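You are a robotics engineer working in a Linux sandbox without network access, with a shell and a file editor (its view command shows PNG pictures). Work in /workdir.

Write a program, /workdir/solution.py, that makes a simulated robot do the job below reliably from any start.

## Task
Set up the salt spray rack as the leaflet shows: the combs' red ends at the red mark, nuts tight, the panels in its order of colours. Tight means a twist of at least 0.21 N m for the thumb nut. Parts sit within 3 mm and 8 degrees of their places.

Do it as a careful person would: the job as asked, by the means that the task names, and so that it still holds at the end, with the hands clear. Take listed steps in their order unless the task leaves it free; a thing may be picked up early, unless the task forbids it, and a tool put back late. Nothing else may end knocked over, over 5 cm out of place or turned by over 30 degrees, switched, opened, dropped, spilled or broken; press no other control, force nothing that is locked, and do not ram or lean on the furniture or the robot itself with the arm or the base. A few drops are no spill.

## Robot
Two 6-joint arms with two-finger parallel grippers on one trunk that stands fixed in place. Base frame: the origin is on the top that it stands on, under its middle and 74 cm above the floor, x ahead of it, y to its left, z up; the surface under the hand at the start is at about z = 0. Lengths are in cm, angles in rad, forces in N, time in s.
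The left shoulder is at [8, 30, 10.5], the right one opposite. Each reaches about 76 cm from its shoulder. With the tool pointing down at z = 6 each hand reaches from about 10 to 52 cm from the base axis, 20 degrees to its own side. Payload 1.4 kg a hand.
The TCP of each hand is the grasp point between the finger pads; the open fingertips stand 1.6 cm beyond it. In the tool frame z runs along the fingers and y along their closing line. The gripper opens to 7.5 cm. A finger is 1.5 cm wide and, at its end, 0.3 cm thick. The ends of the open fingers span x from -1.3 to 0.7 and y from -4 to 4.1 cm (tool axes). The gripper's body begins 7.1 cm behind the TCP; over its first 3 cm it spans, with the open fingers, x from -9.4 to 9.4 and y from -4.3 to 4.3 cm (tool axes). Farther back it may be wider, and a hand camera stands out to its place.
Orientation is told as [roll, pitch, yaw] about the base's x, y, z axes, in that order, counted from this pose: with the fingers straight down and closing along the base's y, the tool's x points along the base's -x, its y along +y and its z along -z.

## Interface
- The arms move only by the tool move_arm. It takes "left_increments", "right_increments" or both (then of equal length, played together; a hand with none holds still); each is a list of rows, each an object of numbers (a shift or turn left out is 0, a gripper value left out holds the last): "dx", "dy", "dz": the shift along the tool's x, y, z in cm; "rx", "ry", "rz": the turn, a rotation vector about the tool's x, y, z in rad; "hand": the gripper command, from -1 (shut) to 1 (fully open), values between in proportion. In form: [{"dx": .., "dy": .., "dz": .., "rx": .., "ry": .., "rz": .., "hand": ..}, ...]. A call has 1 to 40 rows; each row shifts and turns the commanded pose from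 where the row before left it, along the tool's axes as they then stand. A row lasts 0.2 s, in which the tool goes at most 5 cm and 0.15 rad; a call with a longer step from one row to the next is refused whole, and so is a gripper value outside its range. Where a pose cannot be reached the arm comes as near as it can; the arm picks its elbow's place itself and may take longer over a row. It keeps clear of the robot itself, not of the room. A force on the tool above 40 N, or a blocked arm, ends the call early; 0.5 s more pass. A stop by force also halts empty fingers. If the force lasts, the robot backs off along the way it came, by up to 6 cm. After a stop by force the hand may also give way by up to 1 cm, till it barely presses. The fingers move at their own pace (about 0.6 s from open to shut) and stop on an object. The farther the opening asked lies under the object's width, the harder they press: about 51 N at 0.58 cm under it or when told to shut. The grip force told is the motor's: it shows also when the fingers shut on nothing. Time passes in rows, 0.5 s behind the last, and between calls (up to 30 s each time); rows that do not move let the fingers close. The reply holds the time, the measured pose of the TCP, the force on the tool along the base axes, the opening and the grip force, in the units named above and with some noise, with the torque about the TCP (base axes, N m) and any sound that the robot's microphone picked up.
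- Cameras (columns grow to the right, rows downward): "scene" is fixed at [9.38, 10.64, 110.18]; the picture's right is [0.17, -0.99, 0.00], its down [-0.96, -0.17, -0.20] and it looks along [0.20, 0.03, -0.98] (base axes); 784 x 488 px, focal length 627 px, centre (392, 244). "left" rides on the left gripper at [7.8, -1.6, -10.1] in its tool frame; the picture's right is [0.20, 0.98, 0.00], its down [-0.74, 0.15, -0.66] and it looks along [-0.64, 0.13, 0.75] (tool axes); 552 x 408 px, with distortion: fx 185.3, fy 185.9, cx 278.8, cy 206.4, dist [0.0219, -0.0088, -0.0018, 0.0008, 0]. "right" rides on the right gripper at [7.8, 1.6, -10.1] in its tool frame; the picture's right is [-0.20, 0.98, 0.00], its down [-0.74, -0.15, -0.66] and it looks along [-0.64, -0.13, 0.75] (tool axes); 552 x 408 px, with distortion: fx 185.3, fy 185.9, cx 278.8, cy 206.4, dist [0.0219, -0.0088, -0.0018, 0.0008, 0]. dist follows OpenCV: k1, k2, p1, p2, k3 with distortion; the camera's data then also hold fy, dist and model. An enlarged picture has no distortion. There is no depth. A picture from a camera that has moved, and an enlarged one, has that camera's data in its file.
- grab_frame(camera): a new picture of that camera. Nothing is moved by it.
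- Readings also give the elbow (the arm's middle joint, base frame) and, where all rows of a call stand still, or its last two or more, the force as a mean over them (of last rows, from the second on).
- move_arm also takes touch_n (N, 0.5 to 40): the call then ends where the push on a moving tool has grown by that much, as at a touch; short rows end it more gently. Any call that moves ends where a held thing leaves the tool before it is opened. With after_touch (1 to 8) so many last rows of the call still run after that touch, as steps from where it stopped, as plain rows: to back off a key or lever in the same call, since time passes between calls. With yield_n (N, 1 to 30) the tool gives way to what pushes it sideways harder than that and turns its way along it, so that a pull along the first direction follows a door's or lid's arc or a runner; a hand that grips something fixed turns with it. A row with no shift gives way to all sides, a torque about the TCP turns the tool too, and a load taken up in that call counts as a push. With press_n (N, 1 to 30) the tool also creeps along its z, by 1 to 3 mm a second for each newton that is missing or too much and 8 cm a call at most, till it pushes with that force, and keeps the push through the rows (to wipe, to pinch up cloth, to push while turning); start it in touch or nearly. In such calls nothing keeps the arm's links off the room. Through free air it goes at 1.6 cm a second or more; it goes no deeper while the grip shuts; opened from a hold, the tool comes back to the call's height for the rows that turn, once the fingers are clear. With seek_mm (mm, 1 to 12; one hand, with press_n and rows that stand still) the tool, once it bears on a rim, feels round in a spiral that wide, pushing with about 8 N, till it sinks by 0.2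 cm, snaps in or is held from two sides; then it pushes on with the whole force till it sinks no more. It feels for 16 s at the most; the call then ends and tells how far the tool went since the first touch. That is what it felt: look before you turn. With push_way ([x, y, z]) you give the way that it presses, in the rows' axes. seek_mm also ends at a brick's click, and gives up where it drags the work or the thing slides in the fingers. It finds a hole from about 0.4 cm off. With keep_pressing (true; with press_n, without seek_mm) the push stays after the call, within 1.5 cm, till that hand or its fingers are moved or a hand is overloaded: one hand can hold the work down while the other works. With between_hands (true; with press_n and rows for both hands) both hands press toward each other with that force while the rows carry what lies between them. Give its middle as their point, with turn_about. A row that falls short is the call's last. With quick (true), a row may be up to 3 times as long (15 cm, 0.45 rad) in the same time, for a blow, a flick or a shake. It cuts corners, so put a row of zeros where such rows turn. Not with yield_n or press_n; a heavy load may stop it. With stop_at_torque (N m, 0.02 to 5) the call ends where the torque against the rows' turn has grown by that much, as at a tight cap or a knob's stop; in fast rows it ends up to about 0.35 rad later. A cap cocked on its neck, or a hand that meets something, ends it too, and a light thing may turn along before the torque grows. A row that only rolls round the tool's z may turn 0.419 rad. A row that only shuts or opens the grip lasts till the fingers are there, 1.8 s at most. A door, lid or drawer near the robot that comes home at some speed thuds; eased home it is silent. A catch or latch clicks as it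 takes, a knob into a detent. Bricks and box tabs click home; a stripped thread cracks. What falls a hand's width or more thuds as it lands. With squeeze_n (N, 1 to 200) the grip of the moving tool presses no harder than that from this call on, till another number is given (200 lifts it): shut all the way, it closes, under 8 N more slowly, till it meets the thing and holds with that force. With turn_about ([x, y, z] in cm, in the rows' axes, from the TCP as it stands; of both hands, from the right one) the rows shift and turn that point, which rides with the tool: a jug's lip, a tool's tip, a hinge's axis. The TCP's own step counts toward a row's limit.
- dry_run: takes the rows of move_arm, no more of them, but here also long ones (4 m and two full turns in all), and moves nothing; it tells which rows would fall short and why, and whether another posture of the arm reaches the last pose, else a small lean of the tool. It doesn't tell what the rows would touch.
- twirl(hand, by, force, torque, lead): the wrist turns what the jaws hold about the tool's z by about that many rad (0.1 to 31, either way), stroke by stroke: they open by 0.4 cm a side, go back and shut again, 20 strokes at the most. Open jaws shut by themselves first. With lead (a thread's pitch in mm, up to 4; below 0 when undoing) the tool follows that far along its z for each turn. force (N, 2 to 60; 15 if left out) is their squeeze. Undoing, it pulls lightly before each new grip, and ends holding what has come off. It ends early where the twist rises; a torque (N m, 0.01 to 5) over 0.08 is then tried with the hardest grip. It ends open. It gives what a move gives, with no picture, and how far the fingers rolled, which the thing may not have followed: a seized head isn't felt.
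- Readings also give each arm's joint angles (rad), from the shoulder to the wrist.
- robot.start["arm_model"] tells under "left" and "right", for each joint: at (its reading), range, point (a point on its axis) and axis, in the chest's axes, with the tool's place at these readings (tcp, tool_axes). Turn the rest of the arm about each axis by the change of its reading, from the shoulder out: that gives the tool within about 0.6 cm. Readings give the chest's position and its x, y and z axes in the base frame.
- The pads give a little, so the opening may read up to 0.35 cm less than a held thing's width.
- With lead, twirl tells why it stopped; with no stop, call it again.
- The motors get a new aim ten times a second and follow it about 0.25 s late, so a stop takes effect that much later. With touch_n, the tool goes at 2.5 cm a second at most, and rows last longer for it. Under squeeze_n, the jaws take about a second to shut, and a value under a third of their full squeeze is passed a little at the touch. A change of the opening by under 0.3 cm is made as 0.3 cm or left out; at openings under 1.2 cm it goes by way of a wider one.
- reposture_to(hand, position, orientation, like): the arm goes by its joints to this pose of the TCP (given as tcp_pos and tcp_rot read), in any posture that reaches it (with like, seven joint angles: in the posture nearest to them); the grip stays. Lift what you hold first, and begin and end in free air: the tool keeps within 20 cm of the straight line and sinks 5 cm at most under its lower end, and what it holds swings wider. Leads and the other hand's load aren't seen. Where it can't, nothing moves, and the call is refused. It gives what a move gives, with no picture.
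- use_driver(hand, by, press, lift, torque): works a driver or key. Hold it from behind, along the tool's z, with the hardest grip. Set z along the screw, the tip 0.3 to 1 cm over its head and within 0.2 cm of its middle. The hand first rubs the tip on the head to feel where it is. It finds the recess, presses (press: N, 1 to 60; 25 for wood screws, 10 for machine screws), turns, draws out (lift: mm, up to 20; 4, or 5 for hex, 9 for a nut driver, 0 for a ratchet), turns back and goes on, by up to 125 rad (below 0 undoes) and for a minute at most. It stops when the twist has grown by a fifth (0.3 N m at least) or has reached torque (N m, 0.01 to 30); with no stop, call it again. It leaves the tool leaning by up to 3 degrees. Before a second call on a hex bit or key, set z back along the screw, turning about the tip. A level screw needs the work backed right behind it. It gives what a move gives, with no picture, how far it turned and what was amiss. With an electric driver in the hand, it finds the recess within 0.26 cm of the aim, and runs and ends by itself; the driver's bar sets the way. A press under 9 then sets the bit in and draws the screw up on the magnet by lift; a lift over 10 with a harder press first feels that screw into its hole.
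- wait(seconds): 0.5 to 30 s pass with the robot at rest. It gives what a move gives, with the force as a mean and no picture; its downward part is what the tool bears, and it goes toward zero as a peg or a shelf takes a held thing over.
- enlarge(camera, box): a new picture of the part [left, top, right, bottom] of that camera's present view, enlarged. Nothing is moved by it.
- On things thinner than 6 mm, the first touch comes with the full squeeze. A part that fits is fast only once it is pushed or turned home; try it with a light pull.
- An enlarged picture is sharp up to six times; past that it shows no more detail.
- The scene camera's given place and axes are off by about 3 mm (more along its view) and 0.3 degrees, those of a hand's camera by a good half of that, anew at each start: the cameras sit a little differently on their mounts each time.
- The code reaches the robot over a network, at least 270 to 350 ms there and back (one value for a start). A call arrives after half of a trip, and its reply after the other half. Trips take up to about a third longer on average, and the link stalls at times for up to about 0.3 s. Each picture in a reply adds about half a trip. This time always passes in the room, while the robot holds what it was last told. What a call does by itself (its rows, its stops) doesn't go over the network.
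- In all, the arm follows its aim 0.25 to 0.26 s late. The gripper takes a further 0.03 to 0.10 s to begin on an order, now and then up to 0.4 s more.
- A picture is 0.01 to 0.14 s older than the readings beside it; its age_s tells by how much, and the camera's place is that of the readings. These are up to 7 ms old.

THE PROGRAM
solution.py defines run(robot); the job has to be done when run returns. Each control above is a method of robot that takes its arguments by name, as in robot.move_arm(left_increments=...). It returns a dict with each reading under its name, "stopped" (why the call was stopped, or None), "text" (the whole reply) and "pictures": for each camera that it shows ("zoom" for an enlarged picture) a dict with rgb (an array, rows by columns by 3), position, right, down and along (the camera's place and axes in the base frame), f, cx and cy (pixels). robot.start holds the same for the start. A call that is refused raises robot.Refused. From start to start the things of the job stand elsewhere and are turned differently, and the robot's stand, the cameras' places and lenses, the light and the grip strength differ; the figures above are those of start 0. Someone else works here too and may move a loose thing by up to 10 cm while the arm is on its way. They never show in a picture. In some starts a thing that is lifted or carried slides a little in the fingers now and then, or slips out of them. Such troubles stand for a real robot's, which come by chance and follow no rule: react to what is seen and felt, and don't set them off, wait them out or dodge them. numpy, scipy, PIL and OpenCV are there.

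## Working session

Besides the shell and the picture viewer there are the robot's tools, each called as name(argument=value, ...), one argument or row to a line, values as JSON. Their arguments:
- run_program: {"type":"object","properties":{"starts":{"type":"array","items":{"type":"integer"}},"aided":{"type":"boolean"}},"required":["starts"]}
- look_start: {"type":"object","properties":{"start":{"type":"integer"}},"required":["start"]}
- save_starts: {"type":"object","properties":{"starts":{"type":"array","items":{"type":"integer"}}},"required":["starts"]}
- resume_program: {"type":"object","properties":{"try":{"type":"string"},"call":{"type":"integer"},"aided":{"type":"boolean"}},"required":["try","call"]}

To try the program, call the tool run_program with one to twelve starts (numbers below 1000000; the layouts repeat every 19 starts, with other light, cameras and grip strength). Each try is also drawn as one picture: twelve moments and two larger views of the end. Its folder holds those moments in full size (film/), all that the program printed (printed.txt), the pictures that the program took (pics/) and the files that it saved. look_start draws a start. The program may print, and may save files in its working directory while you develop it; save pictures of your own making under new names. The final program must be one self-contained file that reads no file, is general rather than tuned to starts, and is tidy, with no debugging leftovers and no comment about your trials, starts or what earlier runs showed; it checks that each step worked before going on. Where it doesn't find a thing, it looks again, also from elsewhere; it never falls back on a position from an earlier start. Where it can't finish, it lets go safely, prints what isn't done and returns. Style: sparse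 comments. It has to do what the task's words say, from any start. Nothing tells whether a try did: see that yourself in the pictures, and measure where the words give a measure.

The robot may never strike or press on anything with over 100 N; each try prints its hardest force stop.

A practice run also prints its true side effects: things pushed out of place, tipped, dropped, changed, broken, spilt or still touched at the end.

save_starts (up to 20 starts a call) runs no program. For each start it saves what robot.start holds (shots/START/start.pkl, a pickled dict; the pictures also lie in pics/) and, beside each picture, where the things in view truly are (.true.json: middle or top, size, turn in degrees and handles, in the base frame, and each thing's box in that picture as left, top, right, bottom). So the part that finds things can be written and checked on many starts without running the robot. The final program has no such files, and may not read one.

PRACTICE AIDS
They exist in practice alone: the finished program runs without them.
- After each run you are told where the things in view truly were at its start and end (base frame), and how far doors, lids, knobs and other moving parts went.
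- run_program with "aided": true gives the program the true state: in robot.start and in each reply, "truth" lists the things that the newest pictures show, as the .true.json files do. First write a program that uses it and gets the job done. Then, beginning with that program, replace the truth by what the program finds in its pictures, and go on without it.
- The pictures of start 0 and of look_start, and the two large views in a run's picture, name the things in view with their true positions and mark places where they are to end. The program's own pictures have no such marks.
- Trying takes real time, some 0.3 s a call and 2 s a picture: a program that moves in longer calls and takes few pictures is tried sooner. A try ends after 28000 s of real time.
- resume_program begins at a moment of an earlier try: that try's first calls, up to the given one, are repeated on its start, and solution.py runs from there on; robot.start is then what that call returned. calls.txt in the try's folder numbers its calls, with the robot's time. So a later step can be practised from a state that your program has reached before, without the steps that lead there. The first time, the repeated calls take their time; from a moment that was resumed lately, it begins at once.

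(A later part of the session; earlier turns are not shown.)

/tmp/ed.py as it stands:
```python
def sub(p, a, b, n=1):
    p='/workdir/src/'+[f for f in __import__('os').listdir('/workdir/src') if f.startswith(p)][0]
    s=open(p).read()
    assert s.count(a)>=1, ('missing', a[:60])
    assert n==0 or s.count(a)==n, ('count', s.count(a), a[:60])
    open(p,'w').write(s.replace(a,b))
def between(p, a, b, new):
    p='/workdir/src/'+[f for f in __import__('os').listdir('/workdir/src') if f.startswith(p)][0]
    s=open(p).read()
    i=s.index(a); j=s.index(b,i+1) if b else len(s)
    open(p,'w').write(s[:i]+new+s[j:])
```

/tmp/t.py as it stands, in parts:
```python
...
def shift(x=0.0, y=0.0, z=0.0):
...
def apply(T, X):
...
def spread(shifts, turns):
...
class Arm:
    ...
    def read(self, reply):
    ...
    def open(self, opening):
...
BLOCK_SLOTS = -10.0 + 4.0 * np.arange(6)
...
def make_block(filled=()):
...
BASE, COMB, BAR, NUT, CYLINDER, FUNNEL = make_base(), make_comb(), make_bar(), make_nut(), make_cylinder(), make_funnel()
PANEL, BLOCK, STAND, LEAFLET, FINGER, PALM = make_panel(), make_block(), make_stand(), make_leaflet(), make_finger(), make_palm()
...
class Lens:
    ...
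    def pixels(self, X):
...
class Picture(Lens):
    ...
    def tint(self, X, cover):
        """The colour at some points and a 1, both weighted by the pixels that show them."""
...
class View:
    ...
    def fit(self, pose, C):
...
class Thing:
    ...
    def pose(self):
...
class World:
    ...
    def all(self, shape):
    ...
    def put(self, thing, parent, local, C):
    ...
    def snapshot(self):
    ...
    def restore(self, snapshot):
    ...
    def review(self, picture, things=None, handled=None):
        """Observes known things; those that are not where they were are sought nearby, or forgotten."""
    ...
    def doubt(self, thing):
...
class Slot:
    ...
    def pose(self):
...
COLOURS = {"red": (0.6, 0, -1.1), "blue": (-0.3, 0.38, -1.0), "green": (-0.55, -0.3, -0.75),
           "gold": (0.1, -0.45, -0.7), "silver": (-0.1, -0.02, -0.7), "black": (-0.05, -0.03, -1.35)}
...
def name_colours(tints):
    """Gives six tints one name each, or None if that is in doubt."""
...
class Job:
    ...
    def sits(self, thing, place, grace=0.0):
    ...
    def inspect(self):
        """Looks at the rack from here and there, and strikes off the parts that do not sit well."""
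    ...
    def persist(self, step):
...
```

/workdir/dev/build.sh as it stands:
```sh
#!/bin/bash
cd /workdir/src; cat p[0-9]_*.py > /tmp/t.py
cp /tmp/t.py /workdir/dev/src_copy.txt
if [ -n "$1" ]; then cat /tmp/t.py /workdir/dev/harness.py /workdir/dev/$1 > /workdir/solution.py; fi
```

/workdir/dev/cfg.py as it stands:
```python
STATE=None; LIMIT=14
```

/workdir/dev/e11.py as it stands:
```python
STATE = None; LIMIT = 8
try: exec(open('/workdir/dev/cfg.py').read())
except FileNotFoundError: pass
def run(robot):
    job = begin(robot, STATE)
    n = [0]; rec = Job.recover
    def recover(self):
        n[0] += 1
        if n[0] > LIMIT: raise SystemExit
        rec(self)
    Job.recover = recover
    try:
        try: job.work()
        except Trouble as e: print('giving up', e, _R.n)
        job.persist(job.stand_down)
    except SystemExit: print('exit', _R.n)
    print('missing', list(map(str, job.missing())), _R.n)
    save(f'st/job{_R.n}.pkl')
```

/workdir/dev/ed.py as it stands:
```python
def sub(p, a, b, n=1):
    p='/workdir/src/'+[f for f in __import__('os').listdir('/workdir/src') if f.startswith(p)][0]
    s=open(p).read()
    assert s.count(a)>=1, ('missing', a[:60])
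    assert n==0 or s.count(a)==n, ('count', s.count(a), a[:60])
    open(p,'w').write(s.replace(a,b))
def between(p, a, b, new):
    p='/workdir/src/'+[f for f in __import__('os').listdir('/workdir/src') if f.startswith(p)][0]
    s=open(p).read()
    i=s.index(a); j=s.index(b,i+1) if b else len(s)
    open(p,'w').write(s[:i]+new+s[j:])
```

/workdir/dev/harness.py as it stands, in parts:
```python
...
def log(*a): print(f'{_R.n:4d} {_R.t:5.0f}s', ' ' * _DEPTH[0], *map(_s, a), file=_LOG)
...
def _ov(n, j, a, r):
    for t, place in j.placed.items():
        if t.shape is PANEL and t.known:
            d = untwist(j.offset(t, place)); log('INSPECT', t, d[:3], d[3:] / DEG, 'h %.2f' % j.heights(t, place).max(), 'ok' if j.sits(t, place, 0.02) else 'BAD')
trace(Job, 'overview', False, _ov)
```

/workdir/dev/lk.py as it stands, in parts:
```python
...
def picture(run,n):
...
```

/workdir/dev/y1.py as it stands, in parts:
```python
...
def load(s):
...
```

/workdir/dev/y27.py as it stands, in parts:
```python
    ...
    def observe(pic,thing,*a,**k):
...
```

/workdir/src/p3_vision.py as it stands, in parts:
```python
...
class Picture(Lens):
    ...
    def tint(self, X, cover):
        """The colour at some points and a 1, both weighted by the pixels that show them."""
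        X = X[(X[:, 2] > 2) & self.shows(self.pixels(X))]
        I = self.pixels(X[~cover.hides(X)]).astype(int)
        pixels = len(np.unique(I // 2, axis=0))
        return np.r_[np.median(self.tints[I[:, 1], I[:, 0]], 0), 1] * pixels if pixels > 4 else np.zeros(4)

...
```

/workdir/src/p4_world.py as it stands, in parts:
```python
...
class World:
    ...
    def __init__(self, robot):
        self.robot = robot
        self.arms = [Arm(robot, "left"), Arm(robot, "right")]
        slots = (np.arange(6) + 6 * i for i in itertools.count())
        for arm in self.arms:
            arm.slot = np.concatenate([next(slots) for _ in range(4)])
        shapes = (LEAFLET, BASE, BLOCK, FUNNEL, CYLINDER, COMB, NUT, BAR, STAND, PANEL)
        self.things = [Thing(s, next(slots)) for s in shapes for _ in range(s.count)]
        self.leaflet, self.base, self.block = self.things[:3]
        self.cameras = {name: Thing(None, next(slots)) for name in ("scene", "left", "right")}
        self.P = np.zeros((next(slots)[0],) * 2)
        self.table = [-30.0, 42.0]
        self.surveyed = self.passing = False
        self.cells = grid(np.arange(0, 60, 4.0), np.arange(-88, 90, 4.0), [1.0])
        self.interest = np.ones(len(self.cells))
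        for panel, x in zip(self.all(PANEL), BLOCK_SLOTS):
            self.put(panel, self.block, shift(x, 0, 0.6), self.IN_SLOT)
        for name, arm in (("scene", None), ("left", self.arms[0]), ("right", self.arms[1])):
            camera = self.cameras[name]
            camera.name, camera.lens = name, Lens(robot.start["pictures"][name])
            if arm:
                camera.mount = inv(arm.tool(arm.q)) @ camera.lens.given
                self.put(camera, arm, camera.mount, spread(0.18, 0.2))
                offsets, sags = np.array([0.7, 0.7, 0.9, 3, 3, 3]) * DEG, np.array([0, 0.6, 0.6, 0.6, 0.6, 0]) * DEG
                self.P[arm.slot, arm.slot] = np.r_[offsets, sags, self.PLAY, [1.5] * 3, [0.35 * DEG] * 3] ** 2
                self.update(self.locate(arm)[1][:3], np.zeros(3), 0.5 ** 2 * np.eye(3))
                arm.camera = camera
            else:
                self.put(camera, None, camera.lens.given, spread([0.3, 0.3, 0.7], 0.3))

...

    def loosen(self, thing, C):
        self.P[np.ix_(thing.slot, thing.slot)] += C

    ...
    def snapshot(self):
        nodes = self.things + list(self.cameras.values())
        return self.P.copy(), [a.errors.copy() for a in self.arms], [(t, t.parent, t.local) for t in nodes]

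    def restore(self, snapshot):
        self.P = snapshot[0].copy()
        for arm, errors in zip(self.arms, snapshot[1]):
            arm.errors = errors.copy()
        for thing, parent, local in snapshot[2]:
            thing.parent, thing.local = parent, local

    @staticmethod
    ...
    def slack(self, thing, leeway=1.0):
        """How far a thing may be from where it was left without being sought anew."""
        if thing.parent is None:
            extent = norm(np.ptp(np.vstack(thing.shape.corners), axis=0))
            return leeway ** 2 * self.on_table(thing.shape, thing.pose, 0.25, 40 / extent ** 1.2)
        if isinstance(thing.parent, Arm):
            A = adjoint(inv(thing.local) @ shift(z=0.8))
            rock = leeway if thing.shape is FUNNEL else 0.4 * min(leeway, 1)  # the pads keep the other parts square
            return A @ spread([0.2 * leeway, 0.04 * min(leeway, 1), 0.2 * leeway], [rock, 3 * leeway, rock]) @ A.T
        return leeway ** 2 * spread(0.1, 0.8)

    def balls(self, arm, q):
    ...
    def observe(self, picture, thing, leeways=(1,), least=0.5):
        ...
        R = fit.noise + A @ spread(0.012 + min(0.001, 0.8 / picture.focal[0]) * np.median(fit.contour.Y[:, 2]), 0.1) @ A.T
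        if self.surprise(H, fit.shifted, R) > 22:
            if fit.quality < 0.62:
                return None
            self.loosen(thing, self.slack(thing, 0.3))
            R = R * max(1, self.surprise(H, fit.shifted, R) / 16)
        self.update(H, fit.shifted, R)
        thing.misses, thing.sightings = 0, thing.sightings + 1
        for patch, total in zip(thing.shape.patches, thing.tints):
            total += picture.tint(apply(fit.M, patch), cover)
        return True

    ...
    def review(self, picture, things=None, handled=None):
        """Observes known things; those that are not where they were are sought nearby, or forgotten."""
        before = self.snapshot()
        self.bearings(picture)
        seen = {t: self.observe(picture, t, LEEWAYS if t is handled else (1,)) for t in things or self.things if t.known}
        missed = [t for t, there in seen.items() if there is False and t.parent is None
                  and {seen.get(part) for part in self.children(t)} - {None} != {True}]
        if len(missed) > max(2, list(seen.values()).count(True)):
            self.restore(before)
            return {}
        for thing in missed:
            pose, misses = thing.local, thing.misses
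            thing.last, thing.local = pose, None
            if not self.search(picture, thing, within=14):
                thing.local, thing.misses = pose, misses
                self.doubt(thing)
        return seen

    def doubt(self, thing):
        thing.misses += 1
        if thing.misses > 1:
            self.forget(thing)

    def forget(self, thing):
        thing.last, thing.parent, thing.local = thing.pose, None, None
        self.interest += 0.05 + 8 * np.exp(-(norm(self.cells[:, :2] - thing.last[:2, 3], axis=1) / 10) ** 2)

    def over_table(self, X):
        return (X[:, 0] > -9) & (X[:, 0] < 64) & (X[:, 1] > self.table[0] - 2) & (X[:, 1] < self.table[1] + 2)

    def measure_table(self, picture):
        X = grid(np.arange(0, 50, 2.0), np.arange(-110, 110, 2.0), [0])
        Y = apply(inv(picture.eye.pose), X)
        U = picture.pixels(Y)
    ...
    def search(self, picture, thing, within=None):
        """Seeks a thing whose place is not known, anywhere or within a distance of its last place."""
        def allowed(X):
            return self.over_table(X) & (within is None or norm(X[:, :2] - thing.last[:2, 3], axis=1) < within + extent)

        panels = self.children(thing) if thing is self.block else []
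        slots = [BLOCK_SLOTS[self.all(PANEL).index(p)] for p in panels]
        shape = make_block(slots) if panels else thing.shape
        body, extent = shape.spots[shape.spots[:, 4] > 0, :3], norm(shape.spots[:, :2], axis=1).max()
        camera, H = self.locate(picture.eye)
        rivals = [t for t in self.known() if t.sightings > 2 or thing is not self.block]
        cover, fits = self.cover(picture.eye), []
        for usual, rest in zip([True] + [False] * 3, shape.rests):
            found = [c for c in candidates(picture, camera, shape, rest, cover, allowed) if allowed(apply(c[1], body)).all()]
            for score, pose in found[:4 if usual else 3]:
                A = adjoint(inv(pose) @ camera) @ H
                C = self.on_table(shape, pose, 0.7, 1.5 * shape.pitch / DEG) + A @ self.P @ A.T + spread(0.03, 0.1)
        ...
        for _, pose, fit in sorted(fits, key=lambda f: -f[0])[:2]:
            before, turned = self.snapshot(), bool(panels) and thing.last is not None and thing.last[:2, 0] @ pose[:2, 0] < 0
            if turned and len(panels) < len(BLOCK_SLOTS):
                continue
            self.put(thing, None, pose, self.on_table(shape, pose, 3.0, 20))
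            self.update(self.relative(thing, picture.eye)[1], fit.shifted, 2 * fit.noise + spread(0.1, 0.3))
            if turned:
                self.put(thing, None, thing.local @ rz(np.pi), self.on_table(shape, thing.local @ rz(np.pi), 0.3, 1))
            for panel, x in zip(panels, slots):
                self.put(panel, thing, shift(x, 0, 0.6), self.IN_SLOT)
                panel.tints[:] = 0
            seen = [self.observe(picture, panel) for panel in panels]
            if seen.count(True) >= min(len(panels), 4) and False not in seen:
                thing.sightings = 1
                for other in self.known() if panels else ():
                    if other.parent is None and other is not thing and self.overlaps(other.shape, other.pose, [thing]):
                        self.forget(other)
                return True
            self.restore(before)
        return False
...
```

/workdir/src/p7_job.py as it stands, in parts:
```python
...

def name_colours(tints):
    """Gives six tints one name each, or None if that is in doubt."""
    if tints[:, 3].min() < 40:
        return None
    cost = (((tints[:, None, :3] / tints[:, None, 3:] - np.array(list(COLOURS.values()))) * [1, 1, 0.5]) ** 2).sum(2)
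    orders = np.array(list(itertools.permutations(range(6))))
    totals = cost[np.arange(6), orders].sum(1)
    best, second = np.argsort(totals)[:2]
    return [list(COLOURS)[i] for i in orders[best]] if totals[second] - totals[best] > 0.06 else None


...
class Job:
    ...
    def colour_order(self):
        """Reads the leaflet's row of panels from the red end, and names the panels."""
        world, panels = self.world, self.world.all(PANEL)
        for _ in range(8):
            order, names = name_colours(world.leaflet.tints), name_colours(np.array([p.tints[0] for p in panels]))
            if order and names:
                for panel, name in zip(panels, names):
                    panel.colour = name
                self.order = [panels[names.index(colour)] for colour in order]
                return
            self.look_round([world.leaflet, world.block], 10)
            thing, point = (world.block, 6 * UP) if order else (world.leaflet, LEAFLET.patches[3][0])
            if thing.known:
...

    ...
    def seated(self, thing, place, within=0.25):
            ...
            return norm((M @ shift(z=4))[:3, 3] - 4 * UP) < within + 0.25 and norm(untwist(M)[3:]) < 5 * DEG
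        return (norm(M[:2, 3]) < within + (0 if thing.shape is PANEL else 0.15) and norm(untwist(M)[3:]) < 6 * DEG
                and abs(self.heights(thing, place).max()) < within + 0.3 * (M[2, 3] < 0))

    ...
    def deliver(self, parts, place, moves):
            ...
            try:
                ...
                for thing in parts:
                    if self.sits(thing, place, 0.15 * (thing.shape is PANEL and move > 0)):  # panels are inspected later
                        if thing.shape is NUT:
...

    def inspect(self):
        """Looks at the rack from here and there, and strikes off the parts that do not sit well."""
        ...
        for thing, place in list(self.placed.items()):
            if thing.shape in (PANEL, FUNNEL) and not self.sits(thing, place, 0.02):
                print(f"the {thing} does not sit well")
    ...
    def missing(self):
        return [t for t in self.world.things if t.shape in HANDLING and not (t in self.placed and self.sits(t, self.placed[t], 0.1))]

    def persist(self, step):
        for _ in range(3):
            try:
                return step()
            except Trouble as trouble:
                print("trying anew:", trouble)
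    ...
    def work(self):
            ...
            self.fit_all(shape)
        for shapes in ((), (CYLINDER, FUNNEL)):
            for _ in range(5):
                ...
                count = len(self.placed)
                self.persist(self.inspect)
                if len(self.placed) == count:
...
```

View /workdir/start0/pics/000_scene.png

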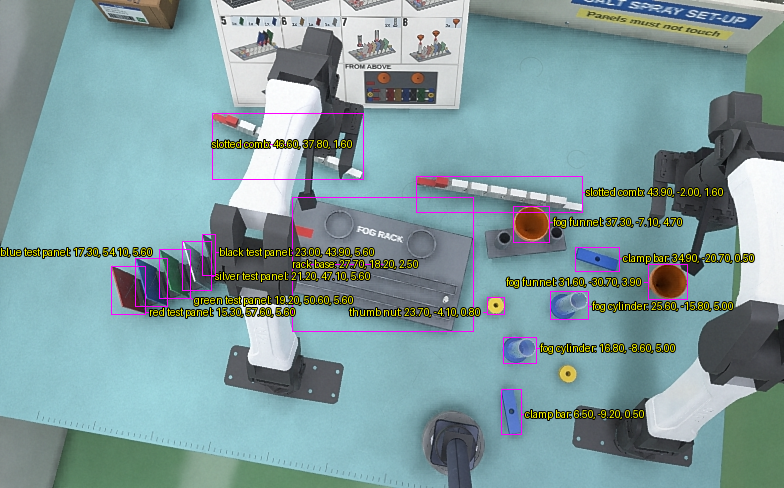

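```bash
cd /workdir/dev; export OMP_NUM_THREADS=1 OPENBLAS_NUM_THREADS=1; python - <<'E'
from ed import *
sub('p4','''        for panel, x in zip(self.all(PANEL), BLOCK_SLOTS):
            self.put(panel, self.block, shift(x, 0, 0.6), self.IN_SLOT)
''','''        self.stock(self.all(PANEL))
''')
sub('p4','''    def loosen(self, thing, C):
''','''    def stock(self, panels):
        for panel in panels:
            self.put(panel, self.block, shift(BLOCK_SLOTS[self.all(PANEL).index(panel)], 0, 0.6), self.IN_SLOT)
            panel.tints[:] = 0

    def loosen(self, thing, C):
''')
sub('p4','[(t, t.parent, t.local) for t in nodes]','[(t, t.parent, t.local, t.tints.copy()) for t in nodes]')
sub('p4','''        for thing, parent, local in snapshot[2]:
            thing.parent, thing.local = parent, local
''','''        for thing, parent, local, tints in snapshot[2]:
            thing.parent, thing.local, thing.tints = parent, local, tints.copy()
''')
sub('p4','''        return leeway ** 2 * spread(0.1, 0.8)
''','''        return leeway ** 2 * (self.IN_SLOT if thing.shape is PANEL and leeway <= 1 else spread(0.1, 0.8))
''')
sub('p4','''        for patch, total in zip(thing.shape.patches, thing.tints):
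            total += picture.tint(apply(fit.M, patch), cover)
''','''        if picture.eye.parent or thing is self.leaflet:  # from above, little shows of a panel but its edge
            for patch, total in zip(thing.shape.patches, thing.tints):
                total += picture.tint(apply(fit.M, patch), cover)
''')
sub('p4','''                self.doubt(thing)
        return seen

''','''                self.doubt(thing)
        unnamed = [seen.get(panel) for panel in self.all(PANEL) if not panel.colour]
        if False in unnamed and self.block.known and self.block not in missed:
            self.shift_block(picture, unnamed.count(True))
        return seen

    def shift_block(self, picture, count):
        """The block's slots are all alike, so it may have been found one slot off."""
        before = self.snapshot()
        for step in (-1, 1):
            self.block.local = self.block.local @ shift(step * (BLOCK_SLOTS[1] - BLOCK_SLOTS[0]))
            self.stock(self.all(PANEL))
            seen = [self.observe(picture, panel) for panel in self.all(PANEL)]
            if False not in seen and seen.count(True) >= max(count, 2):
                return
            self.restore(before)

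''')
sub('p4','''        slots = [BLOCK_SLOTS[self.all(PANEL).index(p)] for p in panels]
        shape = make_block(slots) if panels else thing.shape
''','''        shape = make_block([BLOCK_SLOTS[self.all(PANEL).index(p)] for p in panels]) if panels else thing.shape
''')
sub('p4','''            for panel, x in zip(panels, slots):
                self.put(panel, thing, shift(x, 0, 0.6), self.IN_SLOT)
                panel.tints[:] = 0
''','''            self.stock(panels)
''')
sub('p7','within + (0 if thing.shape is PANEL else 0.15)','within + (-0.05 if thing.shape is PANEL else 0.15)')
sub('p7','self.sits(thing, place, 0.15 * (thing.shape is PANEL and move > 0))','self.sits(thing, place, 0.2 * (thing.shape is PANEL and move > 0))')
sub('p7','def inspect(self):','def inspect(self, grace):')
sub('p7','not self.sits(thing, place, 0.02)','not self.sits(thing, place, grace)')
sub('p7','self.sits(t, self.placed[t], 0.1))]','self.sits(t, self.placed[t], 0.15))]')
sub('p7','''    def persist(self, step):
        for _ in range(3):
            try:
                return step()
''','''    def persist(self, step, *arguments):
        for _ in range(3):
            try:
                return step(*arguments)
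''')
sub('p7','for shapes in ((), (CYLINDER, FUNNEL)):','for shapes, grace in (((), 0.02), ((CYLINDER, FUNNEL), 0.07)):')
sub('p7','self.persist(self.inspect)','self.persist(self.inspect, grace)')
E
grep -n "sits(" ../src/*; grep -n "\.tints" ../src/*; grep -n "self.block\|world.block" ../src/p5* ../src/p6*
```

```text
../src/p7_job.py:334:            if any(self.sits(t, place) for t in self.world.all(thing.shape)):
../src/p7_job.py:565:    def sits(self, thing, place, grace=0.0):
../src/p7_job.py:620:                    if thing.shape is not PANEL and not self.sits(thing, place):
../src/p7_job.py:623:                    if self.sits(thing, place, 0.2 * (thing.shape is PANEL and move > 0)):  # panels are inspected later
../src/p7_job.py:724:            if thing.shape in (PANEL, FUNNEL) and not self.sits(thing, place, grace):
../src/p7_job.py:729:        return [t for t in self.world.things if t.shape in HANDLING and not (t in self.placed and self.sits(t, self.placed[t], 0.15))]
../src/p3_vision.py:54:        self.tints = np.dstack([u, v, light])
../src/p3_vision.py:75:        return np.r_[np.median(self.tints[I[:, 1], I[:, 0]], 0), 1] * pixels if pixels > 4 else np.zeros(4)
../src/p3_vision.py:338:        self.colour = panel.tints[0, :3] / max(panel.tints[0, 3], 1)
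../src/p3_vision.py:339:        self.alike = np.exp(-0.5 * (((picture.tints - self.colour) / [0.15, 0.15, 0.5]) ** 2).sum(2))[None]
../src/p4_world.py:14:        self.cast, self.tints = np.zeros(2), np.zeros((6, 4))
../src/p4_world.py:86:            panel.tints[:] = 0
../src/p4_world.py:143:        return self.P.copy(), [a.errors.copy() for a in self.arms], [(t, t.parent, t.local, t.tints.copy()) for t in nodes]
../src/p4_world.py:150:            thing.parent, thing.local, thing.tints = parent, local, tints.copy()
../src/p4_world.py:242:            for patch, total in zip(thing.shape.patches, thing.tints):
../src/p7_job.py:161:            order, names = name_colours(world.leaflet.tints), name_colours(np.array([p.tints[0] for p in panels]))
../src/p5_plan.py:43:        for lost in (world.base, world.block):
../src/p6_grips.py:204:            places += [(8, Place(world.block, shift(x, 0, 0.6), 2.0)) for x in BLOCK_SLOTS]
```

```bash
cd /workdir/dev; export OMP_NUM_THREADS=1 OPENBLAS_NUM_THREADS=1; python - <<'E'
from ed import *
sub('p4','''    def stock(self, panels):
        for panel in panels:
            self.put(panel, self.block, shift(BLOCK_SLOTS[self.all(PANEL).index(panel)], 0, 0.6), self.IN_SLOT)
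''','''    def stock(self, panels, slots):
        for panel, x in zip(panels, slots):
            self.put(panel, self.block, shift(x, 0, 0.6), self.IN_SLOT)
''')
sub('p4','self.stock(self.all(PANEL))','self.stock(self.all(PANEL), BLOCK_SLOTS)',2)
sub('p4','''        shape = make_block([BLOCK_SLOTS[self.all(PANEL).index(p)] for p in panels]) if panels else thing.shape
''','''        slots = [BLOCK_SLOTS[np.abs(BLOCK_SLOTS - p.local[0, 3]).argmin()] for p in panels]
        shape = make_block(slots) if panels else thing.shape
''')
sub('p4','self.stock(panels)','self.stock(panels, slots)')
E
./build.sh; cat > y29.py <<'E'
from lk import *
for n in (16,19,41,42,51):
    j,p=picture('050_start61',n); w=j.world; a=w.block.pose[:3,3].copy(); w.review(p); print(n,a,'->',w.block.pose[:3,3],[int(q.tints[0,3]) for q in w.all(PANEL)])
import multiprocessing as mp
def one(run):
    ns=[]
    for l in open(f'../runs/{run}/log.txt'):
        f=l.split()
        if f[2]=='deliver*': end=int(f[0]); break
        if f[2]=='look': ns.append(int(f[0]))
    ref=pk.load(f'../runs/{run}/st/job{end}.pkl',vars(TT)).world
    tints=np.zeros((6,4))
    for n in ns:
        j,p=picture(run,n); w=j.world
        if not p.eye.parent or not w.block.known: continue
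        for q in w.all(PANEL): q.tints[:]=0
        w.review(p); tints+=np.array([q.tints[0] for q in w.all(PANEL)])
    def margin(tints):
        cost=(((tints[:,None,:3]/np.maximum(tints[:,None,3:],1)-np.array(list(COLOURS.values())))*[1,1,0.5])**2).sum(2)
        o=np.array(list(itertools.permutations(range(6)))); t=np.sort(cost[np.arange(6),o].sum(1)); return t[1]-t[0]
    return run,name_colours(tints)==[q.colour for q in ref.all(PANEL)] if name_colours(tints) else None,round(margin(tints),2),round(margin(np.array([q.tints[0] for q in ref.all(PANEL)])),2),int(tints[:,3].min())
runs=[os.path.basename(d) for d in sorted(glob.glob('../runs/04[78]_*')+glob.glob('../runs/050_*')) if 'start61' not in d]
with mp.Pool(4) as pool:
    for r in pool.map(one,runs): print(*r)
E
time python y29.py
```

```text
16 [28.44 51.49 -0.  ] -> [27.02 55.31 -0.  ] [0, 56, 65, 75, 81, 76]
19 [28.44 51.47 -0.  ] -> [27.04 55.3  -0.  ] [54, 65, 72, 79, 77, 53]
41 [28.44 51.47 -0.02] -> [26.97 55.25 -0.01] [41, 61, 79, 81, 79, 50]
42 [28.42 51.47 -0.02] -> [26.89 55.27 -0.01] [41, 63, 79, 81, 81, 71]
51 [28.37 51.49 -0.02] -> [26.88 55.3  -0.01] [36, 49, 62, 81, 81, 81]
047_start40 True 0.2 0.17 74
047_start42 True 0.18 0.15 86
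047_start43 None 0.21 0.19 32
047_start45 True 0.28 0.17 118
047_start47 None 0.19 0.19 27
047_start49 True 0.19 0.17 577
047_start52 True 0.16 0.13 88
047_start53 True 0.18 0.18 105
047_start54 True 0.07 0.17 82
047_start55 None 0.23 0.21 36
047_start60 True 0.21 0.14 90
047_start63 True 0.09 0.1 76
048_start0 None 0.22 0.16 33
048_start10 True 0.27 0.21 171
048_start11 True 0.28 0.22 92
048_start13 True 0.24 0.2 95
048_start15 True 0.23 0.18 62
048_start16 True 0.15 0.2 103
048_start17 True 0.1 0.18 81
048_start2 True 0.19 0.16 63
048_start4 True 0.19 0.14 86
048_start6 True 0.09 0.1 79
048_start7 True 0.27 0.23 117
048_start9 None 0.2 0.26 36
050_start56 True 0.19 0.18 46
050_start62 None 0.22 0.22 28
050_start64 True 0.27 0.17 112
050_start67 True 0.27 0.21 148
050_start69 None 0.19 0.17 31
050_start70 True 0.25 0.19 81
050_start71 True 0.15 0.2 82
real	0m44.544s
user	1m23.356s
sys	0m1.275s
```

```bash
cd /workdir/dev; export OMP_NUM_THREADS=1 OPENBLAS_NUM_THREADS=1; python - <<'E'
from ed import *
sub('p4','''        if picture.eye.parent or thing is self.leaflet:  # from above, little shows of a panel but its edge
            for patch, total in zip(thing.shape.patches, thing.tints):
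                total += picture.tint(apply(fit.M, patch), cover)
''','''        for patch, total in zip(thing.shape.patches, thing.tints):
            total += picture.tint(apply(fit.M, patch), cover)
''')
sub('p4','np.zeros(2), np.zeros((6, 4))','np.zeros(2), np.zeros((6, 5))')
sub('p3','''"""The colour at some points and a 1, both weighted by the pixels that show them."""''','''"""The colour at some points, a 1, and whether a hand's camera saw it, all weighted by the pixels."""''')
sub('p3','''np.r_[np.median(self.tints[I[:, 1], I[:, 0]], 0), 1] * pixels if pixels > 4 else np.zeros(4)''','''np.r_[np.median(self.tints[I[:, 1], I[:, 0]], 0), 1, bool(self.eye.parent)] * pixels if pixels > 4 else np.zeros(5)''')
sub('p7','def name_colours(tints):','def name_colours(tints, margin):')
sub('p7','tints[:, None, 3:] -','tints[:, None, 3:4] -')
sub('p7','totals[second] - totals[best] > 0.06','totals[second] - totals[best] > margin')
sub('p7','''        for _ in range(8):
            order, names = name_colours(world.leaflet.tints), name_colours(np.array([p.tints[0] for p in panels]))
            if order and names:
''','''        for margin in (0.12, 0.1, 0.08) + (0.06,) * 5:
            tints = np.array([p.tints[0] for p in panels])
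            order, names = name_colours(world.leaflet.tints, margin), name_colours(tints, margin)
            if order and names and tints[:, 4].all():
''')
E
./build.sh e11.py; python lint.py; sed -i 's/j.sits(t, place, 0.02)/j.sits(t, place, 0.02)/' harness.py; cat > y30.py <<'E'
from lk import *
def margin(tints):
    cost=(((tints[:,None,:3]/np.maximum(tints[:,None,3:4],1)-np.array(list(COLOURS.values())))*[1,1,0.5])**2).sum(2)
    o=np.array(list(itertools.permutations(range(6)))); t=np.sort(cost[np.arange(6),o].sum(1)); return t[1]-t[0]
out=[]
for d in sorted(glob.glob('../runs/04[478]_*')+glob.glob('../runs/050_*')):
    e=[int(l.split()[0]) for l in open(d+'/log.txt') if l.split()[2]=='deliver*']
    if e: out.append(round(margin(pk.load(f'{d}/st/job{e[0]}.pkl',vars(TT)).world.leaflet.tints),2))
print(out)
E
python y30.py; df -h /workdir | tail -1
```

```text
unused def __str__
unused local observe total
unused local observe total
2677 lines; longest 139 triple blanks 0
['blur = np.diag([0] * 6 + [1 / 0.3 ** 2])  # blur moves all edges in or out alike', 'rock = leeway if thing.shape is FUNNEL else 0.4 * min(leeway, 1)  # the pads keep the other parts square', 'hidden = -apply(inv(panel.grips), grid([0], [0], (0, 5)))[..., 0]  # its foot and middle, behind the fingers', "SIDE_BIAS = 0.04  # the pictures put a panel this much too far toward the rack's -y", 'self.glide(arm, [shift(z=-0.45) @ arm.true_tool()], 0.2)  # the tips have to be on the table', 'lean = 2.8 * DEG * (place.parent is self.base)  # it leans on by the play of its slot', 'if self.sits(thing, place, 0.2 * (thing.shape is PANEL and move > 0)):  # panels are inspected later']
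[np.float64(0.17), np.float64(0.17), np.float64(0.17), np.float64(0.19), np.float64(0.17), np.float64(0.16), np.float64(0.18), np.float64(0.18), np.float64(0.17), np.float64(0.17), np.float64(0.11), np.float64(0.17), np.float64(0.16), np.float64(0.17), np.float64(0.18), np.float64(0.19), np.float64(0.15), np.float64(0.15), np.float64(0.18), np.float64(0.16), np.float64(0.15), np.float64(0.17), np.float64(0.18), np.float64(0.17), np.float64(0.17), np.float64(0.16), np.float64(0.16), np.float64(0.17), np.float64(0.18), np.float64(0.15), np.float64(0.18), np.float64(0.16), np.float64(0.17), np.float64(0.18), np.float64(0.17), np.float64(0.17), np.float64(0.16), np.float64(0.17), np.float64(0.15), np.float64(0.18), np.float64(0.17), np.float64(0.17), np.float64(0.18)]
/dev/vda        252G   13G   69G  16% /
```

```bash
cd /workdir; dev/build.sh; cp /tmp/t.py solution.py; rm -rf src_051; cp -r src src_051; python -c "import ast;ast.parse(open('solution.py').read())"; head -24 solution.py; grep -c "open(" solution.py; grep -n "[^._a-z]open(" solution.py
```

```text
"""Sets up the salt spray rack as its leaflet shows. Lengths are in cm, angles in rad."""
import itertools
import re
from collections import namedtuple

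import cv2
import numpy as np
from numpy.linalg import inv, norm
from scipy.linalg import block_diag
from scipy.ndimage import gaussian_filter1d
from scipy.sparse.csgraph import dijkstra
from scipy.spatial import ConvexHull
from scipy.spatial.transform import Rotation

DEG = np.pi / 180
UP = np.array([0.0, 0.0, 1.0])
RNG = np.random.default_rng(0)


class Trouble(Exception):
    """A step did not work and has to be tried anew."""


class Stopped(Trouble):
6
272:    def open(self, opening):
```

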